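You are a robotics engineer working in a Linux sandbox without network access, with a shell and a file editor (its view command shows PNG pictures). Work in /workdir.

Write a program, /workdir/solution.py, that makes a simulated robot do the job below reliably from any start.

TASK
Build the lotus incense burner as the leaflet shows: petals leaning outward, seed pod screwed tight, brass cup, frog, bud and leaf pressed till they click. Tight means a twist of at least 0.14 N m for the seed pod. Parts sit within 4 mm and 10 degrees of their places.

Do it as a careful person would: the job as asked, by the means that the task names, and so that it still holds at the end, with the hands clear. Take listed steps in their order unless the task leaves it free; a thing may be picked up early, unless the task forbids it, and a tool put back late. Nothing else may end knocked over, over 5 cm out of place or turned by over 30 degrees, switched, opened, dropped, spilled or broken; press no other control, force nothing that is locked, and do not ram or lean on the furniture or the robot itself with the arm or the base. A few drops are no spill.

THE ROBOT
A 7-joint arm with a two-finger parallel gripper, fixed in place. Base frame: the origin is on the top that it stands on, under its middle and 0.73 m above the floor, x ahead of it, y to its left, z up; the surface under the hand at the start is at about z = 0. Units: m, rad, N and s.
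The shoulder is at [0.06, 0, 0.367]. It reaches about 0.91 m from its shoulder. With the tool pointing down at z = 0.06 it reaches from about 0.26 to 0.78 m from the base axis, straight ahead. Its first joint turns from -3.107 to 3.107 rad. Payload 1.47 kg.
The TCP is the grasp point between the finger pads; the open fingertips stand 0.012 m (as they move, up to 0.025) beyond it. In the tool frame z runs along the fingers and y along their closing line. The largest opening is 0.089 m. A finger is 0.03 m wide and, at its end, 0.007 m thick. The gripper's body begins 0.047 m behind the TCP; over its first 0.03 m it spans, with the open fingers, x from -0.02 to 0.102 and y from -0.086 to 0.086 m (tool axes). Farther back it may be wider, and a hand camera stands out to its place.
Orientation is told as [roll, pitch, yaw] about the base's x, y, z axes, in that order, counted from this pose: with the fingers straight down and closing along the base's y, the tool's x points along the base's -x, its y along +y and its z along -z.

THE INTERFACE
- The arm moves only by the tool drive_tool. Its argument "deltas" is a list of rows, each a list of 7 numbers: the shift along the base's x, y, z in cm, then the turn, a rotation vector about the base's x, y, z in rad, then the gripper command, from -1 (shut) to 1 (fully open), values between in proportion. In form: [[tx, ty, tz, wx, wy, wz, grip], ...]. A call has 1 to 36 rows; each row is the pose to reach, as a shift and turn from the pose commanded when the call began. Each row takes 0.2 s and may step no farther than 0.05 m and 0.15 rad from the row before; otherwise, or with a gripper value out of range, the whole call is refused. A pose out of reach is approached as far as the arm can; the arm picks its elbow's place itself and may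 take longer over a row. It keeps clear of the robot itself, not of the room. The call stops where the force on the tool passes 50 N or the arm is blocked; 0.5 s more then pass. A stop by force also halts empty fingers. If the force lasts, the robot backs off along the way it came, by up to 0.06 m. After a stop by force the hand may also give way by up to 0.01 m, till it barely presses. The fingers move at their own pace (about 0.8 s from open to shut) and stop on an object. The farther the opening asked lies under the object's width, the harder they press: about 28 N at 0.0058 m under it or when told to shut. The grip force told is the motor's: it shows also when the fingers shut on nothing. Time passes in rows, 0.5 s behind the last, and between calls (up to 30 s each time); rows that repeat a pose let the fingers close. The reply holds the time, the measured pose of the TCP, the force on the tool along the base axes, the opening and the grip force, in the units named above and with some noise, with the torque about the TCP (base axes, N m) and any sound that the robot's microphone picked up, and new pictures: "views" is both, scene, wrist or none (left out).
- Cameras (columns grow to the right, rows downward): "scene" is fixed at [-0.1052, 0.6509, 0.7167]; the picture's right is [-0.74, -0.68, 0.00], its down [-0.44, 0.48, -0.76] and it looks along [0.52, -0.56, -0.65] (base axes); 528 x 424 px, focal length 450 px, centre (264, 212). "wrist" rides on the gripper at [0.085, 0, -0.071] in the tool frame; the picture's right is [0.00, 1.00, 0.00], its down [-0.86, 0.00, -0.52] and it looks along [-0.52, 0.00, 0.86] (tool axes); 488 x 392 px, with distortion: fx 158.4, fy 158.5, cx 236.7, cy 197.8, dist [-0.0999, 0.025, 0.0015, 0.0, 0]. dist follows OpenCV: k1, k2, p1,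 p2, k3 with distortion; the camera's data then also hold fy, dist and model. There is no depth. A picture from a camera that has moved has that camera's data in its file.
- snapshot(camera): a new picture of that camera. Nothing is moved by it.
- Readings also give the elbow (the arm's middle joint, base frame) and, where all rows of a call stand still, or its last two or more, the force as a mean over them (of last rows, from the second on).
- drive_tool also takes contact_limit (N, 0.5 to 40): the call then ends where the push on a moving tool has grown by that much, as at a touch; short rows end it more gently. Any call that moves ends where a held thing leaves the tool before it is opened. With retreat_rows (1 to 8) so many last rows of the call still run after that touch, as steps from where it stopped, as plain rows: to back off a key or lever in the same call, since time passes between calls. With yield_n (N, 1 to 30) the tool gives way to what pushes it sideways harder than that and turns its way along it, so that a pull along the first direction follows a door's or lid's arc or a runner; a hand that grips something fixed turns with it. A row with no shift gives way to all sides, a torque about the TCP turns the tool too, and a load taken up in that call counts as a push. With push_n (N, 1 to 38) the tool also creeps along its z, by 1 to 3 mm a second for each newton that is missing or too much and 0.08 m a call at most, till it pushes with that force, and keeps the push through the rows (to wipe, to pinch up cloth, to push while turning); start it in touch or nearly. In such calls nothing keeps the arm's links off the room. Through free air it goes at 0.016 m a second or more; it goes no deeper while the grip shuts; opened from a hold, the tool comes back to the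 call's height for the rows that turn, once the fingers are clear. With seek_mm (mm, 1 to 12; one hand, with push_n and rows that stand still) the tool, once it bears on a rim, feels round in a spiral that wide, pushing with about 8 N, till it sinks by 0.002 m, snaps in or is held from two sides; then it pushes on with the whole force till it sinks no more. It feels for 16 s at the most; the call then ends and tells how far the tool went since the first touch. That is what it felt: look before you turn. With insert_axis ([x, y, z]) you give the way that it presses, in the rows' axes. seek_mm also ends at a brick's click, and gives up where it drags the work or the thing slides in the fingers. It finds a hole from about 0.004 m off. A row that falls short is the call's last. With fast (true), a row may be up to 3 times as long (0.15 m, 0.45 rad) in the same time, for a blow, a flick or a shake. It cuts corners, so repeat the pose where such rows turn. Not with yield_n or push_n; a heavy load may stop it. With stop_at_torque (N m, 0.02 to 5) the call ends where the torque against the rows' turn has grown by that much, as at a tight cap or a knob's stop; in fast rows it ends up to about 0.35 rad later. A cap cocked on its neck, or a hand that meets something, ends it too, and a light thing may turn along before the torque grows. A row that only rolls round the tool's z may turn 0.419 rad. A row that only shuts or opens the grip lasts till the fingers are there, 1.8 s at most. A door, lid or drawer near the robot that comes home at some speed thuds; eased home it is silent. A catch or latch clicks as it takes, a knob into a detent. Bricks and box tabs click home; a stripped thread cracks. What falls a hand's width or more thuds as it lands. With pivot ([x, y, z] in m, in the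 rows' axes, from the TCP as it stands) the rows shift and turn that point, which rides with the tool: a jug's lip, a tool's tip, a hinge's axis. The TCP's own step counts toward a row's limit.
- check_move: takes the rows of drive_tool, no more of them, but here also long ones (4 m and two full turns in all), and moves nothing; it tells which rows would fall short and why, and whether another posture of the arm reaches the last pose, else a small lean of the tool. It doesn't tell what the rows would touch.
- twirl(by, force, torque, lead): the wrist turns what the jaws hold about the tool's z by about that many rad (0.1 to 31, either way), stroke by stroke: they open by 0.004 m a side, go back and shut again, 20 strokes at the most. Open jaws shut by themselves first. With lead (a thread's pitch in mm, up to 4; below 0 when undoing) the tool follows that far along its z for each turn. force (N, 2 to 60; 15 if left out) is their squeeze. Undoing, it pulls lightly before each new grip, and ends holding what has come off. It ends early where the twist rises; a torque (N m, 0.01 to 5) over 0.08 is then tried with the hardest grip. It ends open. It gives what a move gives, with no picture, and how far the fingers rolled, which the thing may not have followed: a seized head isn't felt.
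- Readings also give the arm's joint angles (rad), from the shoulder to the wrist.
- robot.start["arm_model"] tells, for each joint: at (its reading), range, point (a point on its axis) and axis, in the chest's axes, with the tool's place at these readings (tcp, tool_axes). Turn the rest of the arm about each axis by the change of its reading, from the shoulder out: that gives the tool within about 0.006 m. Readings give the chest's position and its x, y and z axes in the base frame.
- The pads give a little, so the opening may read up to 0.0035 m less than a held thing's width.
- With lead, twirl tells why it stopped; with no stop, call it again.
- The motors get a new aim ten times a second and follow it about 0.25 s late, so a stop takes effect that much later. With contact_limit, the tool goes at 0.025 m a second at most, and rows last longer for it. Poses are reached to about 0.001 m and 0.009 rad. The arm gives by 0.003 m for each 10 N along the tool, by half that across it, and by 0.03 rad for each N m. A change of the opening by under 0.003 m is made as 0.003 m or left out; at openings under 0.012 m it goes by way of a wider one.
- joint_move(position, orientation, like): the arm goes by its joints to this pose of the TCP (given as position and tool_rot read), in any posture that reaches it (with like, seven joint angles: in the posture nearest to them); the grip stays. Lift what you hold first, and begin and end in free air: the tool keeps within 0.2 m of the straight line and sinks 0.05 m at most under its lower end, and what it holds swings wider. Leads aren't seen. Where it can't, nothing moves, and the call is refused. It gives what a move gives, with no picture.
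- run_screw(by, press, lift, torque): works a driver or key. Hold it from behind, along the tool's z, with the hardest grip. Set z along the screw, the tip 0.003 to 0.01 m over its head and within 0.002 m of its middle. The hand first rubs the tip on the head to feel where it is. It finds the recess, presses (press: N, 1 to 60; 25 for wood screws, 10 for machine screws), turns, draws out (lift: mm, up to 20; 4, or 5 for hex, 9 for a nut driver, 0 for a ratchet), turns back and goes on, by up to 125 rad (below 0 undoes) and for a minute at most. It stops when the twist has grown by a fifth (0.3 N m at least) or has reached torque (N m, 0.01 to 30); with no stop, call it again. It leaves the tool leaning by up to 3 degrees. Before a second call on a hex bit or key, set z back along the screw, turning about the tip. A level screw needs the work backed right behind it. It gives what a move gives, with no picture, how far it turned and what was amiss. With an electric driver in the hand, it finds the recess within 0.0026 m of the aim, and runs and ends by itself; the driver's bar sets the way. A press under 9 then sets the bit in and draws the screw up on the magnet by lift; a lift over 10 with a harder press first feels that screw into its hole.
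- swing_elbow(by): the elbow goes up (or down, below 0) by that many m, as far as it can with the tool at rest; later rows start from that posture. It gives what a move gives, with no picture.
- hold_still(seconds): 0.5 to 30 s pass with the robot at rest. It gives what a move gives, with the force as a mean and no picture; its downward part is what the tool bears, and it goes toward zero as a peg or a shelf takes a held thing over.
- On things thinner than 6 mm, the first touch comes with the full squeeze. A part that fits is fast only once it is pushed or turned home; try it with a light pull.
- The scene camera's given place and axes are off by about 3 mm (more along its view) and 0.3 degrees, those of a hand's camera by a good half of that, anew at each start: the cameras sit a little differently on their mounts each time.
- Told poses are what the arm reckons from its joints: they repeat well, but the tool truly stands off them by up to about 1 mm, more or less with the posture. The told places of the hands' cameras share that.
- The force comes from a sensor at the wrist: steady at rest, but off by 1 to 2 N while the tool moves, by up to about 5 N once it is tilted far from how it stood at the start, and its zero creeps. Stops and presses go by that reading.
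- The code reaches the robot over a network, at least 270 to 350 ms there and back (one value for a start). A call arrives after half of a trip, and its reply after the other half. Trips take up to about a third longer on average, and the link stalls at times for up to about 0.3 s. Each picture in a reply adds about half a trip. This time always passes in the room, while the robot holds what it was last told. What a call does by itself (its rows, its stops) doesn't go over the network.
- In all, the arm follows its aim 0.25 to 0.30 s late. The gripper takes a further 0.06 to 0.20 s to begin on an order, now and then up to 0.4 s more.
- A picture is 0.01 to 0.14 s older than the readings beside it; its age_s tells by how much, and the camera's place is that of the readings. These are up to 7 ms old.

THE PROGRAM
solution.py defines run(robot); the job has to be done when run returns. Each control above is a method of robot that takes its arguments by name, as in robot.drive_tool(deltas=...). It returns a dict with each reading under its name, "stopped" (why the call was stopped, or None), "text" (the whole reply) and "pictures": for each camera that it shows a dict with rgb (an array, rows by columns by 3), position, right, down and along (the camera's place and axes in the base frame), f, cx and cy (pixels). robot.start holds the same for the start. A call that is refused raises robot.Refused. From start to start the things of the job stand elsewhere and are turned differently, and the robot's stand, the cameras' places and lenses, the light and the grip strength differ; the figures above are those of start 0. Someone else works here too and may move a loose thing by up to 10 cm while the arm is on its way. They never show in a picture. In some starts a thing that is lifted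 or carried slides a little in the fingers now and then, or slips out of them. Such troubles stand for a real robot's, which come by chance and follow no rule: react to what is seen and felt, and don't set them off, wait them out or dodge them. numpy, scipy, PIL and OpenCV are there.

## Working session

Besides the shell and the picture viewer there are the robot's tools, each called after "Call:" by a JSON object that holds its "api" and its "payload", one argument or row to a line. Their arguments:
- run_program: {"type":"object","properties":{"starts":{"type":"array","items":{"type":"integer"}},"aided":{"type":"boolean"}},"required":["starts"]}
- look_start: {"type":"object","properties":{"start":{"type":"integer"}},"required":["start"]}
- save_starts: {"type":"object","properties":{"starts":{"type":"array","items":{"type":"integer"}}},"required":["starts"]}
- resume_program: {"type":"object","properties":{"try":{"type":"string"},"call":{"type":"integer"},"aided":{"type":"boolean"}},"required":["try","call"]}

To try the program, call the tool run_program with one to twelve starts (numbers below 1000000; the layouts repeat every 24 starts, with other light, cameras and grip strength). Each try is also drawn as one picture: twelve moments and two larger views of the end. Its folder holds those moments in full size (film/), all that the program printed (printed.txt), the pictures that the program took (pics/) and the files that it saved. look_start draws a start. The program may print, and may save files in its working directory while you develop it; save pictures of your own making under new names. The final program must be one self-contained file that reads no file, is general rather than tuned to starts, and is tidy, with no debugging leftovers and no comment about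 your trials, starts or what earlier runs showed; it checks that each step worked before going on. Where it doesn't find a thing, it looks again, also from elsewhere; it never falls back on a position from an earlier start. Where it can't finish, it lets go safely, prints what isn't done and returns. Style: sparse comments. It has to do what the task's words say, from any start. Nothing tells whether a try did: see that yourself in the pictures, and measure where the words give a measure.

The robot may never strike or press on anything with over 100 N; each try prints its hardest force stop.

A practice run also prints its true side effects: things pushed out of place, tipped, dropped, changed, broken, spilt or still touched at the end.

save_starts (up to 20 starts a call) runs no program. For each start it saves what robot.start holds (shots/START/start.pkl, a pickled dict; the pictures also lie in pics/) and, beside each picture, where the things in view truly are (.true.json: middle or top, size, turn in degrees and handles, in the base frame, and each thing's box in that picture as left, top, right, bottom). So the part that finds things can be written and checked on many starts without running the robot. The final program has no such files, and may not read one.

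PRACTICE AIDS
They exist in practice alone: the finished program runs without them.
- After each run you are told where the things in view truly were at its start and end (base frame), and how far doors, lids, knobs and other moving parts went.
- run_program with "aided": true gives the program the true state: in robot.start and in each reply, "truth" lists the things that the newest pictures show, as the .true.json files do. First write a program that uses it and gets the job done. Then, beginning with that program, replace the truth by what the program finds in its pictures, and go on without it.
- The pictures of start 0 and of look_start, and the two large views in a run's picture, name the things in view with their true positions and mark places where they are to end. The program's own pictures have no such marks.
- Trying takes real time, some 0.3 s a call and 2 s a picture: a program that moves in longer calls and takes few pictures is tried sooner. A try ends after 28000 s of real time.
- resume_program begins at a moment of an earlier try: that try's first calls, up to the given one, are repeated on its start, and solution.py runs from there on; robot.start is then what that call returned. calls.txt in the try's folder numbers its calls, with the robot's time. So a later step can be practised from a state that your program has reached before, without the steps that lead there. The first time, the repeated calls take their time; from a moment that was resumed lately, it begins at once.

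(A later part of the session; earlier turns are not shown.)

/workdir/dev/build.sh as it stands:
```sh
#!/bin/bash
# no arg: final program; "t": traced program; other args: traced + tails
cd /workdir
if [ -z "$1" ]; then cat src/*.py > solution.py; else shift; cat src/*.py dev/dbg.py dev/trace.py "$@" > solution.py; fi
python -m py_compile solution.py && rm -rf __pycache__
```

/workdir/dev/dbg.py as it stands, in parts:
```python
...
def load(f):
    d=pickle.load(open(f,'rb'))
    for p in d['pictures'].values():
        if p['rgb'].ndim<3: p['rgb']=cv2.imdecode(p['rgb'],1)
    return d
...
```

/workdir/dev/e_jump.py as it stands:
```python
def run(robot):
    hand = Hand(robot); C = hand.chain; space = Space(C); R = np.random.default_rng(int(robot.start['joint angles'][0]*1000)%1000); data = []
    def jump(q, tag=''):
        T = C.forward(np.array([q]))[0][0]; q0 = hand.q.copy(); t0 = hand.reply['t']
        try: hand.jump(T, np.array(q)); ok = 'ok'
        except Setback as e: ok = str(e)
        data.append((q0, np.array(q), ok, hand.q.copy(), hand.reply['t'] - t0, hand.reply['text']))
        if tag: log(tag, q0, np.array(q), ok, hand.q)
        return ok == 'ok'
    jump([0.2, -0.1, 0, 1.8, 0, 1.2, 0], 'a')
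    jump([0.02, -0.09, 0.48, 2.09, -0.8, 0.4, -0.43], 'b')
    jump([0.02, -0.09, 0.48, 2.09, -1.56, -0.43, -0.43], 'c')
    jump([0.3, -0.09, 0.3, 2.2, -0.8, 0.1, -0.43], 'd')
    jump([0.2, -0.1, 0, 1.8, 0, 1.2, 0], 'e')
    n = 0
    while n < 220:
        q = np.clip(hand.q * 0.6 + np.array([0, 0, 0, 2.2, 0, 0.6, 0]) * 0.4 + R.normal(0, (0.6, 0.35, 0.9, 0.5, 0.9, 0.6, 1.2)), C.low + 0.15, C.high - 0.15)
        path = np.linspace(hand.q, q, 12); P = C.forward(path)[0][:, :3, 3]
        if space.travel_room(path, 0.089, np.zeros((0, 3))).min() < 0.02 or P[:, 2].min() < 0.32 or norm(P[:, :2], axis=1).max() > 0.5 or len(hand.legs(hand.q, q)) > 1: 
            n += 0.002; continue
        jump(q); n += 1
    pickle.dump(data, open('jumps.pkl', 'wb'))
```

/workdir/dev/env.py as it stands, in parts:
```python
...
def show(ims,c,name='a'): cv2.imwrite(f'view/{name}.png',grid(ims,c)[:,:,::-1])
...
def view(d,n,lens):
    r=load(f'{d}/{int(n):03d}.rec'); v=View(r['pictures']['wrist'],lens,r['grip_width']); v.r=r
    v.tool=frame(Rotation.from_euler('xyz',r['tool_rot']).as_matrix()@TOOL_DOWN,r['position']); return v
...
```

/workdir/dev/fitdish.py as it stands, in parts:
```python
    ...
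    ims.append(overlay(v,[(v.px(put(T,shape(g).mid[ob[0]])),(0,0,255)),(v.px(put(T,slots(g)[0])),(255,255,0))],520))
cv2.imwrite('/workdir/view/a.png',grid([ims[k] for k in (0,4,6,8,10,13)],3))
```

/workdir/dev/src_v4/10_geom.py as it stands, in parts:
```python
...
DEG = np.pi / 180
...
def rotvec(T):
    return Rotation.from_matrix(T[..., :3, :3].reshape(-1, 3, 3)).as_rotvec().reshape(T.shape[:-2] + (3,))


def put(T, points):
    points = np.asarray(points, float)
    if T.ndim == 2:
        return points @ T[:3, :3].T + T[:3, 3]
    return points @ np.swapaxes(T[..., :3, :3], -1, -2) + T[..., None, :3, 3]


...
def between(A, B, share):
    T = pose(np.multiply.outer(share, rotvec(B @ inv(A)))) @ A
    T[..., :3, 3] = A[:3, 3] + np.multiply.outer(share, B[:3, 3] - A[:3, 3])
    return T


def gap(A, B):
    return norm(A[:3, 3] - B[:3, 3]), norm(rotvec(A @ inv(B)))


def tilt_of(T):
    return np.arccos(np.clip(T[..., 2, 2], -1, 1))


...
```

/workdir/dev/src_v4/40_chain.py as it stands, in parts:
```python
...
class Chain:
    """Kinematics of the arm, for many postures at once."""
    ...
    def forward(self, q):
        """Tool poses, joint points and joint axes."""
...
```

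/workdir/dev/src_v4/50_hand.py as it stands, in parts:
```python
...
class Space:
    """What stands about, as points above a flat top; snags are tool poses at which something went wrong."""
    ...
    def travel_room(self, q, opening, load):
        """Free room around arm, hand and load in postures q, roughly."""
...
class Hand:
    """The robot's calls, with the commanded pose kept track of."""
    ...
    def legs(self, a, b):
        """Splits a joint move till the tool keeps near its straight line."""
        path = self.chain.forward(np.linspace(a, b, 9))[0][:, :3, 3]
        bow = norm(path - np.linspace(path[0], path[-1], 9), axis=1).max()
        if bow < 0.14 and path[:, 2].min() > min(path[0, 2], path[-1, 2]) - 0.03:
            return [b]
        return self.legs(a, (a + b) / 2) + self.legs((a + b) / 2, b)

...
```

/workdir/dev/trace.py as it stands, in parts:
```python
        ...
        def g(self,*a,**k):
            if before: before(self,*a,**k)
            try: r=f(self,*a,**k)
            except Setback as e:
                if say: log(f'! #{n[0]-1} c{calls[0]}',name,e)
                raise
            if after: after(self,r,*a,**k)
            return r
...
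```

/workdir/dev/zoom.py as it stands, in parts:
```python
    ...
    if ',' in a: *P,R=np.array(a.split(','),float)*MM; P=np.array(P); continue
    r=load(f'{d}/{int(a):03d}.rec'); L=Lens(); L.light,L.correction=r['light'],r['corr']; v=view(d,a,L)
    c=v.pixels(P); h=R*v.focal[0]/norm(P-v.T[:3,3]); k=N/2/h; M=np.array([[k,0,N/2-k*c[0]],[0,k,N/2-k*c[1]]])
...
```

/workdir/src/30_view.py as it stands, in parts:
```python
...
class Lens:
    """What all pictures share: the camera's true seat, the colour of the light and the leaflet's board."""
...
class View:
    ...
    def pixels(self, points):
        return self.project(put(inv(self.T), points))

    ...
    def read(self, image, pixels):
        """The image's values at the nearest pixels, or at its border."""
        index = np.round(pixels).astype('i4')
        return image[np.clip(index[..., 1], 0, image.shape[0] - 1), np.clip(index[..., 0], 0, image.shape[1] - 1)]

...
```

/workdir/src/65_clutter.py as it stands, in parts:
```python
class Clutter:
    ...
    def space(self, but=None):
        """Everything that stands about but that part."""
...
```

Call:
{"api": "run_program", "payload": {
  "starts": [52]
}}

```text
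start 52: the program ran to its end; ended at 11 s after 5 calls; force stops 0; side effects: none; picture: runs/026_start52/film.png
truly, at the start (base frame, m): lotus leaf dish middle [0.292, 0.275, 0.028], turned -85.0 degrees; small pink petal middle [0.238, 0.083, 0.039], turned 0.0 degrees; small pink petal middle [0.541, -0.092, 0.005], turned -139.0 degrees; small pink petal middle [0.415, -0.191, 0.005], turned -77.0 degrees; small pink petal middle [0.465, 0.128, 0.005], turned -4.0 degrees; small pink petal middle [0.419, 0.008, 0.018], turned -145.0 degrees; large white petal middle [0.263, 0.668, 0.021], turned -87.0 degrees; large white petal middle [0.615, 0.58, 0.006], turned 38.0 degrees; large white petal middle [0.246, 0.471, 0.037], turned 0.0 degrees; large white petal middle [0.197, 0.642, 0.025], turned 1.0 degrees; large white petal middle [0.093, 0.402, 0.006], turned -105.0 degrees; incense cone middle [0.457, 0.303, 0.017], turned -66.0 degrees; seed pod middle [0.378, 0.075, 0.041], turned 90.0 degrees; brass incense cup middle [0.476, -0.092, 0.01], turned 60.0 degrees; lotus bud middle [0.378, -0.038, 0.066], turned -90.0 degrees; lotus leaf middle [0.493, 0.467, 0.016], turned -25.0 degrees
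truly, at the end (base frame, m): lotus leaf dish middle [0.292, 0.275, 0.028], turned -85.0 degrees; small pink petal middle [0.238, 0.083, 0.039], turned 0.0 degrees; small pink petal middle [0.541, -0.092, 0.005], turned -139.0 degrees; small pink petal middle [0.415, -0.191, 0.005], turned -77.0 degrees; small pink petal middle [0.465, 0.128, 0.005], turned -4.0 degrees; small pink petal middle [0.419, 0.008, 0.018], turned -145.0 degrees; large white petal middle [0.263, 0.668, 0.021], turned -87.0 degrees; large white petal middle [0.615, 0.58, 0.006], turned 38.0 degrees; large white petal middle [0.246, 0.471, 0.037], turned 0.0 degrees; large white petal middle [0.197, 0.642, 0.025], turned 1.0 degrees; large white petal middle [0.093, 0.402, 0.006], turned -105.0 degrees; seed pod middle [0.378, 0.075, 0.041], turned 90.0 degrees; brass incense cup middle [0.476, -0.092, 0.01], turned 60.0 degrees; lotus bud middle [0.378, -0.038, 0.066], turned -90.0 degrees; lotus leaf middle [0.493, 0.467, 0.016], turned -25.0 degrees; burner frog middle [0.383, 0.49, 0.036], turned -90.0 degrees
```

```bash
cd /workdir && cat runs/026_start52/log.txt | cut -c1-250; python - <<'EOF'
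import pickle
d=pickle.load(open('runs/026_start52/jumps.pkl','rb'))
print(d[0][5]); print(d[2][5])
EOF
```

```text
a [ 1.34  0.01  0.09  2.29 -0.    0.84 -1.71] [ 0.2 -0.1  0.   1.8  0.   1.2  0. ] ok [ 0.26 -0.1  -0.06  1.8  -0.01  1.2   0.  ]
b [ 0.26 -0.1  -0.06  1.8  -0.01  1.2   0.  ] [ 0.02 -0.09  0.48  2.09 -0.8   0.4  -0.43] ok [ 0.15 -0.08  0.36  2.08 -0.82  0.42 -0.41]
c [ 0.15 -0.08  0.36  2.08 -0.82  0.42 -0.41] [ 0.02 -0.09  0.48  2.09 -1.56 -0.43 -0.43] ok [ 0.15 -0.09  0.36  2.09 -1.57 -0.42 -0.43]
d [ 0.15 -0.09  0.36  2.09 -1.57 -0.42 -0.43] [ 0.3  -0.09  0.3   2.2  -0.8   0.1  -0.43] ok [ 0.29 -0.09  0.31  2.2  -0.82  0.1  -0.41]
e [ 0.29 -0.09  0.31  2.2  -0.82  0.1  -0.41] [ 0.2 -0.1  0.   1.8  0.   1.2  0. ] ok [ 0.12 -0.1   0.08  1.8   0.01  1.2  -0.01]
t: 2.8
position: [0.5554, 0.0998, 0.4751]
tool_rot: [0.0, 0.241, -2.943]
contact_force: [-0.1, -0.4, -1.4]
torque: [0.05, -0.07, 0.0]
grip_width: 0.089
grasp_force: 0.0
joint angles: [0.264, -0.099, -0.061, 1.798, -0.007, 1.203, 0.003]
elbow: [0.083, 0.0029, 0.6641]
chest position: [-0.0001, 0.0, 0.3668]
chest axes: [[1.0, -0.0001, 0.0], [0.0001, 1.0, 0.0], [0.0, 0.0, 1.0]]
t: 6.8
position: [0.4547, 0.4182, 0.5017]
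tool_rot: [1.148, -0.246, -0.51]
contact_force: [-1.3, -0.6, 0.1]
torque: [0.1, -0.12, -0.08]
grip_width: 0.089
grasp_force: 0.0
joint angles: [0.147, -0.087, 0.361, 2.089, -1.567, -0.421, -0.431]
elbow: [0.0799, 0.0221, 0.663]
chest position: [-0.0001, 0.0, 0.3668]
chest axes: [[1.0, 0.0, 0.0], [0.0, 1.0, 0.0], [0.0, 0.0, 1.0]]
```

```bash
cd /workdir && sed -n 392,402p runs/025_start52/calls.txt; sed -i 's/max() > 0.5 or/max() > 0.64 or/; /0.8, 0.4, -0.43\], .b.)/d; /-1.56, -0.43, -0.43\], .c.)/d; /, .a.)$/d' dev/e_jump.py && dev/build.sh t dev/e_jump.py && tail -16 solution.py
```

```text
392 943.2 s drive_tool
393 944.3 s drive_tool
394 950.3 s joint_move
395 951.7 s drive_tool
396 958.6 s joint_move
397 960.0 s drive_tool
398 965.0 s drive_tool
399 970.0 s drive_tool
400 975.4 s drive_tool
401 980.6 s drive_tool
402 986.0 s drive_tool
        T = C.forward(np.array([q]))[0][0]; q0 = hand.q.copy(); t0 = hand.reply['t']
        try: hand.jump(T, np.array(q)); ok = 'ok'
        except Setback as e: ok = str(e)
        data.append((q0, np.array(q), ok, hand.q.copy(), hand.reply['t'] - t0, hand.reply['text']))
        if tag: log(tag, q0, np.array(q), ok, hand.q)
        return ok == 'ok'
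    jump([0.3, -0.09, 0.3, 2.2, -0.8, 0.1, -0.43], 'd')
    jump([0.2, -0.1, 0, 1.8, 0, 1.2, 0], 'e')
    n = 0
    while n < 220:
        q = np.clip(hand.q * 0.6 + np.array([0, 0, 0, 2.2, 0, 0.6, 0]) * 0.4 + R.normal(0, (0.6, 0.35, 0.9, 0.5, 0.9, 0.6, 1.2)), C.low + 0.15, C.high - 0.15)
        path = np.linspace(hand.q, q, 12); P = C.forward(path)[0][:, :3, 3]
        if space.travel_room(path, 0.089, np.zeros((0, 3))).min() < 0.02 or P[:, 2].min() < 0.32 or norm(P[:, :2], axis=1).max() > 0.64 or len(hand.legs(hand.q, q)) > 1: 
            n += 0.002; continue
        jump(q); n += 1
    pickle.dump(data, open('jumps.pkl', 'wb'))
```

Call:
{"api": "resume_program", "payload": {
  "try": "025_start52",
  "call": 400
}}

```text
start 52: the program ran to its end; ended at 1462 s after 221 calls; force stops 0; side effects: lotus inner1 is still touched; picture: runs/027_start52/film.png
truly, at the start (base frame, m): lotus leaf dish middle [0.292, 0.275, 0.028], turned -85.0 degrees; small pink petal middle [0.238, 0.083, 0.039], turned 0.0 degrees; small pink petal middle [0.541, -0.092, 0.005], turned -139.0 degrees; small pink petal middle [0.415, -0.191, 0.005], turned -77.0 degrees; small pink petal middle [0.465, 0.128, 0.005], turned -4.0 degrees; small pink petal middle [0.419, 0.008, 0.018], turned -145.0 degrees; large white petal middle [0.263, 0.668, 0.021], turned -87.0 degrees; large white petal middle [0.615, 0.58, 0.006], turned 38.0 degrees; large white petal middle [0.246, 0.471, 0.037], turned 0.0 degrees; large white petal middle [0.197, 0.642, 0.025], turned 1.0 degrees; large white petal middle [0.093, 0.402, 0.006], turned -105.0 degrees; incense cone middle [0.457, 0.303, 0.017], turned -66.0 degrees; seed pod middle [0.378, 0.075, 0.041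], turned 90.0 degrees; brass incense cup middle [0.476, -0.092, 0.01], turned 60.0 degrees; lotus bud middle [0.378, -0.038, 0.066], turned -90.0 degrees; lotus leaf middle [0.493, 0.467, 0.016], turned -25.0 degrees
truly, at the end (base frame, m): lotus leaf dish middle [0.291, 0.274, 0.028], turned -85.0 degrees; small pink petal middle [0.319, 0.298, 0.06], turned 41.0 degrees; small pink petal middle [0.557, -0.318, 0.471], turned 117.0 degrees; small pink petal middle [0.283, 0.239, 0.06], turned -103.0 degrees; small pink petal middle [0.255, 0.271, 0.06], turned -175.0 degrees; small pink petal middle [0.426, 0.007, 0.005], turned -117.0 degrees; large white petal middle [0.263, 0.668, 0.021], turned -87.0 degrees; large white petal middle [0.615, 0.58, 0.006], turned 38.0 degrees; large white petal middle [0.246, 0.471, 0.037], turned 0.0 degrees; large white petal middle [0.197, 0.642, 0.025], turned 1.0 degrees; large white petal middle [0.093, 0.402, 0.006], turned -105.0 degrees; seed pod middle [0.291, 0.274, 0.062], turned 119.0 degrees; brass incense cup middle [0.291, 0.274, 0.086], turned -170.0 degrees; lotus bud middle [0.377, -0.041, 0.065], turned -91.0 degrees; lotus leaf middle [0.493, 0.467, 0.016], turned -25.0 degrees; burner frog middle [0.383, 0.49, 0.036], turned -90.0 degrees
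```

```bash
cd /workdir && cat runs/027_start52/log.txt | cut -c1-250; cat > /tmp/a.py <<'EOF'
exec(open('dev/env.py').read())
d=pickle.load(open('runs/027_start52/jumps.pkl','rb')); C=Chain(load('runs/025_start52/start.rec'))
print(len(d),sum(x[2]!='ok' for x in d))
for q0,q,ok,q1,dt,_ in d:
    if ok!='ok' or np.abs(q-q1).max()>0.5:
        P=C.forward(np.linspace(q0,q,21))[0]; tl=tilt_of(P)/DEG; P=P[:,:3,3]
        print(q0,q,ok[-30:],q1 if ok=='ok' else '', f'bow {norm(P-np.linspace(P[0],P[-1],21),axis=1).max():.2f} tilt {180-tl[0]:.0f} {180-tl.min():.0f} {180-tl[-1]:.0f}')
E=np.array([np.abs(x[1]-x[3]).max() for x in d if x[2]=='ok']); print(np.percentile(E,[50,75,90,99]))
EOF
python /tmp/a.py | head -50
```

```text
d [ 0.01 -0.1   0.49  2.1  -1.53 -0.43 -0.45] [ 0.3  -0.09  0.3   2.2  -0.8   0.1  -0.43] the robot refuses (it found no way there; nothing moved) [ 0.01 -0.1   0.49  2.1  -1.53 -0.43 -0.45]
e [ 0.01 -0.1   0.49  2.1  -1.53 -0.43 -0.45] [ 0.2 -0.1  0.   1.8  0.   1.2  0. ] the robot refuses (it found no way there; nothing moved) [ 0.01 -0.1   0.49  2.1  -1.53 -0.43 -0.45]
221 53
[ 0.01 -0.1   0.49  2.1  -1.53 -0.43 -0.45] [ 0.3  -0.09  0.3   2.2  -0.8   0.1  -0.43] d no way there; nothing moved)  bow 0.03 tilt 67 67 55
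[ 0.01 -0.1   0.49  2.1  -1.53 -0.43 -0.45] [ 0.2 -0.1  0.   1.8  0.   1.2  0. ] d no way there; nothing moved)  bow 0.16 tilt 67 70 14
[ 0.22 -0.18  0.85  2.3  -0.85 -1.29 -0.98] [ 0.62 -0.72 -0.15  2.49  0.03 -1.44  0.82] d no way there; nothing moved)  bow 0.10 tilt 105 160 160
[ 0.22 -0.18  0.85  2.3  -0.85 -1.29 -0.98] [ 0.04 -0.09  1.43  2.25 -0.75 -0.21  1.9 ] d no way there; nothing moved)  bow 0.03 tilt 105 105 61
[ 0.06 -0.09 -1.65  2.   -0.85  1.43  1.03] [-0.05 -0.21 -0.77  1.78  0.73  1.29  1.1 ] d no way there; nothing moved)  bow 0.12 tilt 44 51 51
[ 0.06 -0.09 -1.65  2.   -0.85  1.43  1.03] [-0.32  0.25 -1.71  1.98  0.68  1.25 -0.67] d no way there; nothing moved)  bow 0.06 tilt 44 44 23
[ 1.23 -0.36 -1.7   0.9  -0.35  1.94  2.42] [ 1.02  0.31 -0.72  1.04 -1.35  1.76  1.51] d no way there; nothing moved)  bow 0.07 tilt 13 87 87
[ 0.04 -0.5   0.08  2.23 -1.63  1.01 -0.45] [ 0.25 -0.35  0.09  2.25 -1.81  2.31  2.9 ] d no way there; nothing moved)  bow 0.04 tilt 90 114 114
[-1.44 -0.36 -0.44  2.27 -2.06  0.78  2.45] [-2.02 -0.02  0.42  2.16 -1.24 -0.33  2.38] d no way there; nothing moved)  bow 0.06 tilt 87 87 65
[-1.   -0.09  0.28  2.15 -1.61  2.06  2.15] [-0.45 -0.35  0.1   2.71 -2.9   0.95  0.09] d no way there; nothing moved)  bow 0.13 tilt 106 120 98
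[-0.49 -0.42 -0.33  2.71 -0.62  2.49  1.61] [-0.03  0.21  0.02  2.57 -1.12  2.47  2.34] d no way there; nothing moved)  bow 0.05 tilt 97 130 130
[-0.68 -0.32 -0.52  2.12  0.78  0.86 -2.9 ] [-0.08 -0.23 -1.19  2.01  2.1  -0.16 -2.9 ] d no way there; nothing moved)  bow 0.09 tilt 53 76 64
[ 0.07 -0.37 -0.44  2.39  1.   -0.29  2.8 ] [-0.22 -0.21 -1.31  2.25 -0.08 -0.28  0.56] d no way there; nothing moved)  bow 0.07 tilt 70 71 71
[ 0.26 -0.65 -0.33  2.78  0.98 -0.14  1.69] [ 0.74 -1.44 -0.64  3.01  0.89 -0.15  1.79] d no way there; nothing moved)  bow 0.01 tilt 61 89 89
[ 0.69 -0.23 -0.49  1.78  1.2   0.9  -1.88] [ 0.61 -0.38 -1.83  2.37  1.75  1.66 -1.85] d no way there; nothing moved)  bow 0.08 tilt 78 122 122
[ 0.69 -0.23 -0.49  1.78  1.2   0.9  -1.88] [ 0.26 -0.37  0.14  2.1   2.19  0.35  0.55] d no way there; nothing moved)  bow 0.04 tilt 78 94 92
[ 1.21 -0.43 -0.41  2.21  1.6   1.2  -0.41] [ 0.52 -0.44  0.56  1.58  1.11  1.44 -1.39] d no way there; nothing moved)  bow 0.04 tilt 96 96 56
[-0.19  0.13 -1.49  1.29  0.53  1.91  1.42] [-0.51 -0.25 -1.42  1.96 -0.59  1.07  0.69] d no way there; nothing moved)  bow 0.05 tilt 22 22 19
[ 0.31  0.04 -1.57  0.66 -1.04  2.19 -1.81] [ 0.8  -0.11 -1.14  0.9  -1.11  1.77 -0.65] d no way there; nothing moved)  bow 0.05 tilt 47 57 57
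[ 0.31  0.04 -1.57  0.66 -1.04  2.19 -1.81] [-0.34  0.25 -0.77  1.92 -1.11  1.68 -2.9 ] d no way there; nothing moved)  bow 0.09 tilt 47 80 80
[ 0.31  0.04 -1.57  0.66 -1.04  2.19 -1.81] [-0.38 -0.01 -0.39  1.11 -1.43  1.39 -0.68] d no way there; nothing moved)  bow 0.06 tilt 47 88 88
[-0.03  0.27 -1.44  1.97 -0.77  1.28 -0.86] [-0.78 -0.11 -1.6   1.41 -1.01  0.23  0.33] d no way there; nothing moved)  bow 0.12 tilt 57 91 91
[-0.76  0.16 -1.47  1.76 -0.29  0.34 -0.61] [-0.4  -0.11 -1.96  1.96 -1.82  1.14 -0.75] d no way there; nothing moved)  bow 0.05 tilt 61 86 86
[-0.18 -0.42 -0.3   1.49  0.39  0.72  0.81] [-0.18 -0.24  0.6   2.18 -1.65  0.21 -0.15] d no way there; nothing moved)  bow 0.11 tilt 81 81 70
[ 0.08 -0.49  0.49  1.75  1.47 -0.37  1.34] [ 0.4  -0.18 -0.24  1.03 -0.54 -0.1  -1.92] d no way there; nothing moved)  bow 0.08 tilt 111 136 136
[ 0.08 -0.49  0.49  1.75  1.47 -0.37  1.34] [-0.35 -0.23  0.1   1.37  1.12 -0.21  0.42] d no way there; nothing moved)  bow 0.04 tilt 111 119 119
[ 0.08 -0.49  0.49  1.75  1.47 -0.37  1.34] [ 0.32 -0.56  0.2   2.37  0.22  0.71  0.18] d no way there; nothing moved)  bow 0.10 tilt 111 111 35
[ 0.08 -0.49  0.49  1.75  1.47 -0.37  1.34] [ 0.5  -0.63  0.25  1.58  0.77  1.24 -0.26] d no way there; nothing moved)  bow 0.10 tilt 111 111 63
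[ 0.26 -0.45  0.55  1.45  0.26 -1.09  2.06] [ 0.78 -0.25 -0.23  1.23  0.12  0.7  -0.82] d no way there; nothing moved)  bow 0.10 tilt 179 179 84
[-0.28  0.25  0.95  1.12 -0.17 -0.57  1.51] [-1.17  0.08  2.63  1.48 -1.26 -0.46  0.22] d no way there; nothing moved)  bow 0.08 tilt 140 140 107
[-0.28  0.25  0.95  1.12 -0.17 -0.57  1.51] [-0.26  0.1   0.15  0.81 -0.14 -0.12 -0.98] d no way there; nothing moved)  bow 0.04 tilt 140 140 134
[ 0.65 -0.08  0.27  0.97  0.92 -0.31  0.49] [ 1.25  0.   -0.68  0.62  1.69 -0.34 -0.92] ok [ 0.59  0.   -0.02  0.62  1.69 -0.34 -0.92] bow 0.03 tilt 138 138 138
[ 0.59  0.   -0.02  0.62  1.69 -0.34 -0.92] [ 0.36 -0.29  0.52  1.31  1.32  0.8  -0.77] d no way there; nothing moved)  bow 0.09 tilt 138 139 95
[-0.37 -0.48 -1.99  2.17  0.13 -0.15  2.19] [-0.21  0.11 -2.9   2.44 -1.   -0.36  1.92] d no way there; nothing moved)  bow 0.04 tilt 56 59 59
[-1.14 -0.01 -1.49  1.65 -1.02 -0.15  2.65] [-0.09  0.25 -1.48  1.9  -2.32 -0.14  1.1 ] d no way there; nothing moved)  bow 0.12 tilt 90 90 64
[-1.14 -0.01 -1.49  1.65 -1.02 -0.15  2.65] [-0.4   0.07 -1.33  1.08 -2.9  -0.19  2.79] d no way there; nothing moved)  bow 0.08 tilt 90 107 107
[-1.14 -0.01 -1.49  1.65 -1.02 -0.15  2.65] [-1.27  0.07 -1.76  2.17 -1.47  0.9   0.47] d no way there; nothing moved)  bow 0.10 tilt 90 90 69
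[-0.54 -0.04 -1.45  2.    0.27 -0.14  1.3 ] [ 0.74 -0.02 -1.76  2.17 -1.11  0.97 -0.63] d no way there; nothing moved)  bow 0.14 tilt 74 74 50
[-0.4  -0.38 -0.52  1.62 -0.82 -0.39 -0.28] [-0.89 -0.08 -0.56  1.79 -1.53  0.72 -0.42] d no way there; nothing moved)  bow 0.12 tilt 123 123 81
[-0.82 -0.22 -0.36  1.31 -1.88  0.69 -1.78] [-0.36 -0.17 -1.95  0.81 -1.05  1.22  0.14] d no way there; nothing moved)  bow 0.13 tilt 118 118 75
[-0.82 -0.22 -0.36  1.31 -1.88  0.69 -1.78] [-0.81 -0.44 -0.82  1.25 -0.07 -0.06 -0.61] d no way there; nothing moved)  bow 0.08 tilt 118 127 127
[ 0.63 -0.17 -2.45  2.24 -2.14  1.09 -2.2 ] [ 0.58  0.77 -1.9   2.   -0.77  0.23 -0.39] d no way there; nothing moved)  bow 0.08 tilt 85 85 84
[-0.38  0.08 -2.32  1.86 -0.54  1.21 -1.6 ] [-1.19 -0.   -0.58  2.65 -2.56  1.32  0.87] d no way there; nothing moved)  bow 0.12 tilt 34 99 99
[ 0.07 -0.26 -0.83  1.55  0.04  0.97 -0.56] [-0.24 -0.12 -0.29  1.14  1.89 -0.23 -2.15] d no way there; nothing moved)  bow 0.13 tilt 47 118 116
[ 0.07 -0.26 -0.83  1.55  0.04  0.97 -0.56] [-0.96  0.36 -0.67  0.57 -0.11  1.04 -1.95] d no way there; nothing moved)  bow 0.04 tilt 47 73 73
[-0.41  0.01 -1.33  1.35  1.17 -0.07 -1.89] [ 0.12 -0.17 -1.52  2.16  0.22 -0.63 -1.17] d no way there; nothing moved)  bow 0.06 tilt 104 104 91
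[-0.91  0.18 -1.42  1.82 -0.52  0.33 -2.06] [-1.43  0.02 -1.51  0.96 -0.98 -0.34 -2.9 ] d no way there; nothing moved)  bow 0.10 tilt 60 133 133
[-0.44 -0.4  -0.32  1.82  0.47 -0.01 -0.07] [-0.86 -0.27  0.06  2.1  -0.11 -0.85  0.12] d no way there; nothing moved)  bow 0.03 tilt 98 123 123
[-0.2   0.02 -0.58  2.52  0.73 -0.75 -0.64] [-0.32 -0.27 -0.98  2.44  1.04  0.14  0.39] d no way there; nothing moved)  bow 0.03 tilt 72 72 49
```

```bash
cd /workdir && cat > /tmp/a.py <<'EOF'
exec(open('dev/env.py').read())
d=pickle.load(open('runs/027_start52/jumps.pkl','rb')); C=Chain(load('runs/025_start52/start.rec'))
X=[];y=[]
names='dz dist sink rise bow rotdev turn tilt0 tilt1 dtilt tiltover maxdq z0 z1 r0 r1 dq0 dq1 dq2 dq3 dq4 dq5 dq6 wristdz elbowdz'.split()
for q0,q,ok,q1,dt,_ in d:
    T,pts,_=C.forward(np.linspace(q0,q,21)); tl=180-tilt_of(T)/DEG; P=T[:,:3,3]; S=between(T[0],T[-1],np.linspace(0,1,21))
    X.append([P[-1,2]-P[0,2],norm(P[-1]-P[0]),min(P[0,2],P[-1,2])-P[:,2].min(),P[:,2].max()-max(P[0,2],P[-1,2]),norm(P-S[:,:3,3],axis=1).max(),norm(rotvec(T@inv(S)),axis=1).max(),gap(T[0],T[-1])[1],tl[0],tl[-1],tl[-1]-tl[0],tl.max()-max(tl[0],tl[-1]),np.abs(q-q0).max(),P[0,2],P[-1,2],norm(P[0,:2]),norm(P[-1,:2]),*np.abs(q-q0),pts[-1,5,2]-pts[0,5,2],pts[-1,3,2]-pts[0,3,2]]); y.append(ok!='ok')
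X=np.array(X); y=np.array(y)
for i,n in enumerate(names):
    auc=(X[y,i][:,None]>X[~y,i]).mean(); print(f'{n:9s} auc {auc:.2f}',np.percentile(X[y,i],[0,10,50,90,100]),np.percentile(X[~y,i],[0,10,50,90,100]))
print(''.join('x' if a else '.' for a in y))
print([round(x[4],1) for x in d[:40]])
EOF
python /tmp/a.py
```

```text
dz        auc 0.45 [-0.43 -0.33 -0.05  0.21  0.55] [-0.62 -0.24 -0.    0.27  0.53]
dist      auc 0.54 [0.05 0.17 0.4  0.63 0.72] [0.03 0.16 0.37 0.59 0.73]
sink      auc 0.18 [0.   0.   0.   0.01 0.03] [0.   0.   0.   0.   0.02]
rise      auc 0.33 [0.   0.   0.   0.02 0.06] [0.   0.   0.   0.   0.04]
bow       auc 0.64 [0.01 0.04 0.08 0.12 0.16] [0.   0.02 0.06 0.11 0.14]
rotdev    auc 0.71 [0.04 0.07 0.23 3.04 3.13] [0.   0.05 0.12 0.27 3.09]
turn      auc 0.72 [0.37 0.99 1.91 3.   3.1 ] [0.16 0.69 1.32 2.11 3.12]
tilt0     auc 0.58 [ 12.77  44.69  87.41 122.21 179.18] [ 10.57  32.64  72.32 109.83 179.18]
tilt1     auc 0.59 [ 13.84  50.47  83.85 129.44 159.97] [ 10.63  32.53  72.25 109.94 179.05]
dtilt     auc 0.52 [-95.12 -44.23   3.01  52.78  73.85] [-81.7  -44.95  -1.75  48.72  84.04]
tiltover  auc 0.17 [ 0.    0.    0.    1.31 14.06] [0.   0.   0.   0.   3.03]
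maxdq     auc 0.67 [0.73 0.87 1.52 2.46 3.36] [0.36 0.67 1.15 1.9  2.65]
z0        auc 0.63 [0.35 0.39 0.66 1.01 1.14] [0.32 0.37 0.55 0.91 1.2 ]
z1        auc 0.56 [0.34 0.4  0.54 0.98 1.17] [0.32 0.37 0.55 0.91 1.2 ]
r0        auc 0.51 [0.11 0.34 0.5  0.61 0.63] [0.11 0.32 0.51 0.62 0.64]
r1        auc 0.56 [0.22 0.39 0.52 0.62 0.65] [0.11 0.32 0.51 0.62 0.64]
dq0       auc 0.47 [0.   0.08 0.38 0.75 1.28] [0.   0.07 0.42 0.82 1.44]
dq1       auc 0.50 [0.   0.04 0.18 0.58 0.95] [0.   0.04 0.18 0.52 1.  ]
dq2       auc 0.51 [0.01 0.07 0.49 1.17 1.74] [0.   0.08 0.46 1.17 1.64]
dq3       auc 0.55 [0.02 0.09 0.3  0.71 1.26] [0.   0.03 0.29 0.68 1.13]
dq4       auc 0.64 [0.03 0.15 0.84 1.77 2.04] [0.01 0.07 0.51 1.28 2.17]
dq5       auc 0.59 [0.01 0.07 0.58 1.19 1.79] [0.   0.06 0.42 1.03 1.88]
dq6       auc 0.60 [0.01 0.1  1.13 2.46 3.36] [0.   0.14 0.76 1.88 2.65]
wristdz   auc 0.44 [-0.44 -0.21 -0.03  0.14  0.28] [-0.39 -0.2   0.01  0.18  0.39]
elbowdz   auc 0.47 [-0.18 -0.03 -0.    0.01  0.05] [-0.09 -0.02 -0.    0.02  0.1 ]
xx...xx..........xx.x....x.....x..x...x.......x...x.x....xx.x...........x............xxx....x.x.............x..xxxx.x..xx...x...........x...xxx.x..x...xx....x..x......xx..x..x...x...x...........x...x.....x.....x.x........
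[0.0, 0.0, 3.4, 2.5, 2.1, 0.0, 0.0, 5.2, 3.0, 2.3, 3.1, 3.6, 3.2, 2.7, 3.0, 2.5, 1.7, 0.0, 0.0, 4.5, 0.0, 3.4, 3.7, 2.1, 3.1, 0.0, 2.9, 2.8, 2.2, 2.3, 3.2, 0.0, 3.0, 3.4, 0.0, 3.2, 1.8, 2.8, 0.0, 3.6]
```

```bash
cd /workdir && cat > /tmp/a.py <<'EOF'
exec(open('dev/env.py').read())
d=pickle.load(open('runs/027_start52/jumps.pkl','rb')); C=Chain(load('runs/025_start52/start.rec'))
X=[];y=[]
def ang(a,b): return np.arccos(np.clip((a*b).sum(-1),-1,1))
names='gmax gend gover gdev gsum zdev zsum zover rsum rover j6cross j2cross tdev tunder'.split()
for q0,q,ok,q1,dt,_ in d:
    T,pts,_=C.forward(np.linspace(q0,q,21)); S=between(T[0],T[-1],np.linspace(0,1,21)); g=T[:,2,:3]; z=T[:,:3,2]; tl=np.pi-tilt_of(T)
    a,b=norm(rotvec(T@inv(T[0])),axis=1),norm(rotvec(T@inv(T[-1])),axis=1)
    X.append([ang(g,g[0]).max(),ang(g[0],g[-1]),ang(g,g[0]).max()-ang(g[0],g[-1]),ang(g,S[:,2,:3]).max(),(ang(g,g[0])+ang(g,g[-1])).max()-ang(g[0],g[-1]),ang(z,S[:,:3,2]).max(),(ang(z,z[0])+ang(z,z[-1])).max()-ang(z[0],z[-1]),ang(z,z[0]).max()-ang(z[0],z[-1]),(a+b).max()-a[-1],a.max()-a[-1],q0[5]*q[5]<0,q0[1]*q[1]<0,np.abs(tl-np.linspace(tl[0],tl[-1],21)).max(),min(tl[0],tl[-1])-tl.min()]); y.append(ok!='ok')
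X=np.array(X,float); y=np.array(y)
for i,n in enumerate(names):
    auc=(X[y,i][:,None]>X[~y,i]).mean()+.5*(X[y,i][:,None]==X[~y,i]).mean(); print(f'{n:9s} auc {auc:.2f}',np.percentile(X[y,i],[0,10,50,90,100]),np.percentile(X[~y,i],[0,10,50,90,100]))
EOF
python /tmp/a.py
```

```text
gmax      auc 0.76 [0.26 0.77 1.65 2.69 2.95] [0.09 0.34 0.9  1.88 2.31]
gend      auc 0.76 [0.26 0.77 1.63 2.68 2.95] [0.09 0.34 0.9  1.87 2.31]
gover     auc 0.52 [0.   0.   0.   0.   1.01] [0.   0.   0.   0.   0.21]
gdev      auc 0.69 [0.01 0.05 0.19 1.7  3.08] [0.   0.04 0.1  0.23 1.92]
gsum      auc 0.70 [0.   0.   0.08 0.54 2.45] [0.   0.   0.01 0.21 0.87]
zdev      auc 0.70 [0.03 0.05 0.19 0.52 0.78] [0.   0.03 0.1  0.26 1.01]
zsum      auc 0.62 [0.   0.   0.03 0.24 0.62] [0.   0.   0.01 0.09 0.48]
zover     auc 0.53 [0.   0.   0.   0.   0.22] [0.   0.   0.   0.   0.11]
rsum      auc 0.69 [0.   0.01 0.06 0.31 3.98] [0.   0.   0.02 0.08 0.33]
rover     auc 0.54 [0.   0.   0.   0.   1.82] [0.   0.   0.   0.   0.07]
j6cross   auc 0.60 [0. 0. 0. 1. 1.] [0.  0.  0.  0.3 1. ]
j2cross   auc 0.54 [0. 0. 0. 1. 1.] [0. 0. 0. 1. 1.]
tdev      auc 0.61 [0.   0.01 0.1  0.31 0.75] [0.   0.01 0.05 0.24 0.57]
tunder    auc 0.48 [0.   0.   0.   0.1  0.69] [0.   0.   0.   0.14 0.45]
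```

```bash
cd /workdir && cat >> /tmp/a.py <<'EOF'
import matplotlib; matplotlib.use('Agg'); import matplotlib.pyplot as plt
dt=np.array([x[4] for x in d]); dq=np.array([np.abs(x[1]-x[0]).max() for x in d]); 
f,A=plt.subplots(1,4,figsize=(16,4.2))
A[0].scatter(dq[~y],dt[~y],c=X[~y,5],s=12,vmax=.4); 
for a,(i,j) in zip(A[1:],((1,3),(1,5),(3,5))): a.scatter(X[:,i],X[:,j],c=np.where(y,'r','b'),s=10); a.set_xlabel(names[i]); a.set_ylabel(names[j]); a.set_ylim(0,.7)
A[3].set_xlim(0,.7)
plt.tight_layout(); plt.savefig('view/a.png')
EOF
python /tmp/a.py >/dev/null; ls -la view/a.png
```

```text
-rw-r--r-- 1 agent agent 1661349 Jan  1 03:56 view/a.pngTraceback (most recent call last):
  File "/tmp/a.py", line 13, in <module>
    import matplotlib; matplotlib.use('Agg'); import matplotlib.pyplot as plt
    ^^^^^^^^^^^^^^^^^
ModuleNotFoundError: No module named 'matplotlib'
```

View /workdir/view/a.png

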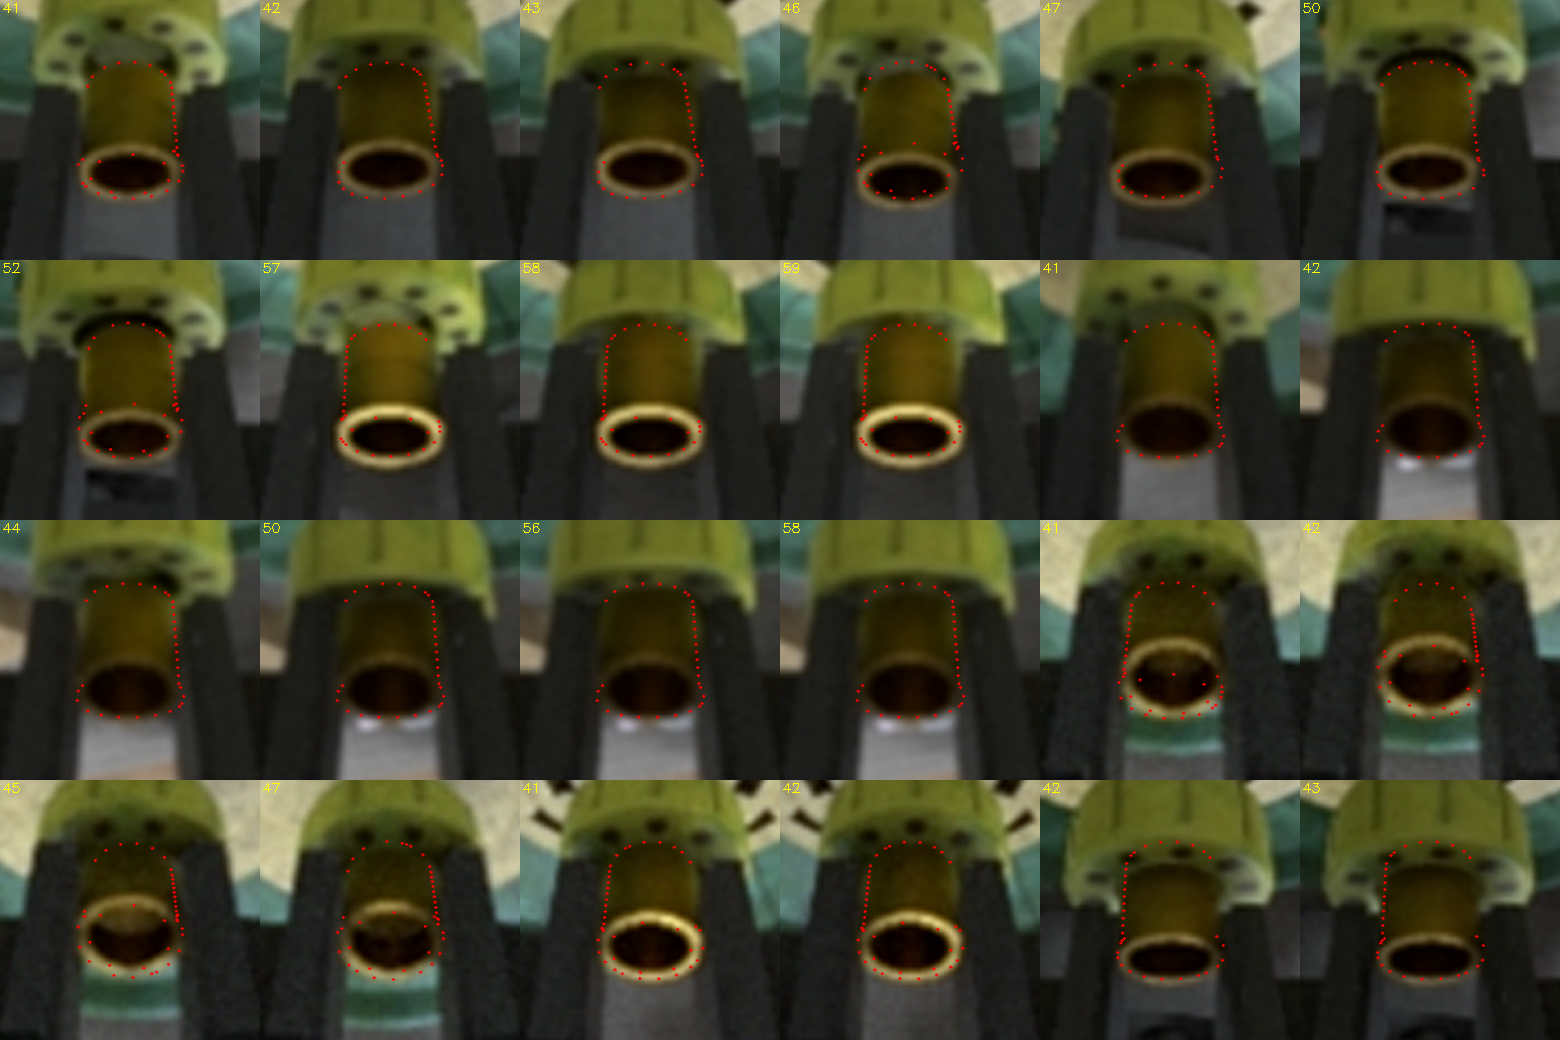

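```bash
cd /workdir && cat > dev/e_jump.py <<'EOF'

def run(robot):
    hand = Hand(robot); C = hand.chain; space = Space(C); R = np.random.default_rng(5); data = []
    def jump(q, depth=0):
        T = C.forward(np.array([q]))[0][0]; q0 = hand.q.copy()
        try: hand.jump(T, np.array(q)); ok = 'ok'
        except Setback as e: ok = str(e)
        data.append((q0, np.array(q), ok, hand.q.copy(), depth))
        if ok != 'ok' and depth < 4:
            jump((q0 + q) / 2, depth + 1); jump(q, depth + 1)
    jump(np.array([0.3, -0.09, 0.3, 2.2, -0.8, 0.1, -0.43]))
    n = 0
    while n < 120:
        q = np.clip(hand.q * 0.6 + np.array([0, 0, 0, 2.2, 0, 0.6, 0]) * 0.4 + R.normal(0, (0.6, 0.35, 0.9, 0.5, 0.9, 0.6, 1.2)), C.low + 0.15, C.high - 0.15)
        path = np.linspace(hand.q, q, 12); P = C.forward(path)[0][:, :3, 3]
        if space.travel_room(path, 0.089, np.zeros((0, 3))).min() < 0.02 or P[:, 2].min() < 0.32 or norm(P[:, :2], axis=1).max() > 0.64 or len(hand.legs(hand.q, q)) > 1: 
            n += 0.002; continue
        jump(q); n += 1
    pickle.dump(data, open('jumps.pkl', 'wb'))
    for k in range(5): print(k, sum(x[4] == k for x in data), sum(x[4] == k and x[2] != 'ok' for x in data))
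EOF
dev/build.sh t dev/e_jump.py
```

```text
(no output)
```

Call:
{"api": "resume_program", "payload": {
  "try": "025_start52",
  "call": 400
}}

```text
start 52: the program ran to its end; ended at 964 s after 3 calls; force stops 0; side effects: lotus inner1 is still touched; picture: runs/028_start52/film.png
truly, at the start (base frame, m): lotus leaf dish middle [0.292, 0.275, 0.028], turned -85.0 degrees; small pink petal middle [0.238, 0.083, 0.039], turned 0.0 degrees; small pink petal middle [0.541, -0.092, 0.005], turned -139.0 degrees; small pink petal middle [0.415, -0.191, 0.005], turned -77.0 degrees; small pink petal middle [0.465, 0.128, 0.005], turned -4.0 degrees; small pink petal middle [0.419, 0.008, 0.018], turned -145.0 degrees; large white petal middle [0.263, 0.668, 0.021], turned -87.0 degrees; large white petal middle [0.615, 0.58, 0.006], turned 38.0 degrees; large white petal middle [0.246, 0.471, 0.037], turned 0.0 degrees; large white petal middle [0.197, 0.642, 0.025], turned 1.0 degrees; large white petal middle [0.093, 0.402, 0.006], turned -105.0 degrees; incense cone middle [0.457, 0.303, 0.017], turned -66.0 degrees; seed pod middle [0.378, 0.075, 0.041], turned 90.0 degrees; brass incense cup middle [0.476, -0.092, 0.01], turned 60.0 degrees; lotus bud middle [0.378, -0.038, 0.066], turned -90.0 degrees; lotus leaf middle [0.493, 0.467, 0.016], turned -25.0 degrees
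truly, at the end (base frame, m): lotus leaf dish middle [0.291, 0.274, 0.028], turned -85.0 degrees; small pink petal middle [0.319, 0.298, 0.06], turned 41.0 degrees; small pink petal middle [0.543, 0.368, 0.441], turned 114.0 degrees; small pink petal middle [0.283, 0.239, 0.06], turned -103.0 degrees; small pink petal middle [0.255, 0.271, 0.06], turned -175.0 degrees; small pink petal middle [0.426, 0.007, 0.005], turned -117.0 degrees; large white petal middle [0.263, 0.668, 0.021], turned -87.0 degrees; large white petal middle [0.615, 0.58, 0.006], turned 38.0 degrees; large white petal middle [0.246, 0.471, 0.037], turned 0.0 degrees; large white petal middle [0.197, 0.642, 0.025], turned 1.0 degrees; large white petal middle [0.093, 0.402, 0.006], turned -105.0 degrees; incense cone middle [0.457, 0.303, 0.017], turned -66.0 degrees; seed pod middle [0.291, 0.274, 0.062], turned 119.0 degrees; brass incense cup middle [0.291, 0.274, 0.086], turned -170.0 degrees; lotus bud middle [0.377, -0.041, 0.065], turned -91.0 degrees; lotus leaf middle [0.493, 0.467, 0.016], turned -25.0 degrees
0 1 1
1 2 0
2 0 0
3 0 0
4 0 0
```

```bash
cd /workdir && sed -i 's/^    n = 0$/    jump(np.array([0.2, -0.1, 0, 1.8, 0, 1.2, 0])); n = 0/' dev/e_jump.py && dev/build.sh t dev/e_jump.py && grep -c "n = 0" dev/e_jump.py
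```

```text
1
```

Call:
{"api": "resume_program", "payload": {
  "try": "025_start52",
  "call": 400
}}

```text
start 52: the program ran to its end; ended at 1208 s after 121 calls; force stops 0; side effects: lotus inner1 is still touched; picture: runs/029_start52/film.png
truly, at the start (base frame, m): lotus leaf dish middle [0.292, 0.275, 0.028], turned -85.0 degrees; small pink petal middle [0.238, 0.083, 0.039], turned 0.0 degrees; small pink petal middle [0.541, -0.092, 0.005], turned -139.0 degrees; small pink petal middle [0.415, -0.191, 0.005], turned -77.0 degrees; small pink petal middle [0.465, 0.128, 0.005], turned -4.0 degrees; small pink petal middle [0.419, 0.008, 0.018], turned -145.0 degrees; large white petal middle [0.263, 0.668, 0.021], turned -87.0 degrees; large white petal middle [0.615, 0.58, 0.006], turned 38.0 degrees; large white petal middle [0.246, 0.471, 0.037], turned 0.0 degrees; large white petal middle [0.197, 0.642, 0.025], turned 1.0 degrees; large white petal middle [0.093, 0.402, 0.006], turned -105.0 degrees; incense cone middle [0.457, 0.303, 0.017], turned -66.0 degrees; seed pod middle [0.378, 0.075, 0.041], turned 90.0 degrees; brass incense cup middle [0.476, -0.092, 0.01], turned 60.0 degrees; lotus bud middle [0.378, -0.038, 0.066], turned -90.0 degrees; lotus leaf middle [0.493, 0.467, 0.016], turned -25.0 degrees
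truly, at the end (base frame, m): lotus leaf dish middle [0.291, 0.274, 0.028], turned -85.0 degrees; small pink petal middle [0.319, 0.298, 0.06], turned 41.0 degrees; small pink petal middle [0.3, 0.577, 0.51], turned 153.0 degrees; small pink petal middle [0.283, 0.239, 0.06], turned -103.0 degrees; small pink petal middle [0.255, 0.271, 0.06], turned -175.0 degrees; small pink petal middle [0.426, 0.007, 0.005], turned -117.0 degrees; large white petal middle [0.263, 0.668, 0.021], turned -87.0 degrees; large white petal middle [0.615, 0.58, 0.006], turned 38.0 degrees; large white petal middle [0.246, 0.471, 0.037], turned 0.0 degrees; large white petal middle [0.197, 0.642, 0.025], turned 1.0 degrees; large white petal middle [0.093, 0.402, 0.006], turned -105.0 degrees; seed pod middle [0.291, 0.274, 0.062], turned 119.0 degrees; brass incense cup middle [0.291, 0.274, 0.086], turned -170.0 degrees; lotus bud middle [0.377, -0.041, 0.065], turned -91.0 degrees; lotus leaf middle [0.493, 0.467, 0.016], turned -25.0 degrees; burner frog middle [0.383, 0.49, 0.036], turned -90.0 degrees
0 69 18
1 36 8
2 16 0
3 0 0
4 0 0
```

```bash
cd /workdir && export OMP_NUM_THREADS=1
cat dev/pics.py; cat > dev/mid.py <<'EOF'
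exec(open('dev/env.py').read())
# mid.py RUN/START n.. : crops about the fingertips
ims=[]; N=int(os.environ.get('N',250)); H=int(os.environ.get('H',55))
for a in sys.argv[1:]:
    if '/' in a: d='runs/'+a.replace('/','_start'); continue
    r=load(f'{d}/{int(a):03d}.rec'); L=Lens(); L.light,L.correction=r['light'],r['corr']; v=view(d,a,L)
    c=v.pixels(put(v.tool,(0,0,.02))); k=N/2/H; M=np.array([[k,0,N/2-k*c[0]],[0,k,N/2-k*c[1]]])
    im=cv2.warpAffine(np.clip(v.rgb*(150/L.light),0,255).astype('u1'),M,(N,N),flags=cv2.INTER_CUBIC); cv2.putText(im,f'{a} w{r["grip_width"]*1000:.0f}',(2,12),0,.45,(255,255,0),1); ims.append(im)
show(ims,min(len(ims),int(os.environ.get('C',6))))
EOF
python dev/mid.py 025/51 91 92 192 193 276 277 415 416 462 463 025/49 163 164
```

```text
exec(open('dev/env.py').read())
d=sys.argv[1]; ims=[]
for n in sys.argv[2:]:
    r=load(f'{d}/{int(n):03d}.rec'); im=np.clip(r['pictures']['wrist']['rgb']*(125/r['light']),0,255).astype('u1').copy(); cv2.putText(im,n,(2,12),0,.5,(255,255,0),1); ims.append(im[:330])
show(ims,3 if len(ims)!=4 else 2)
```

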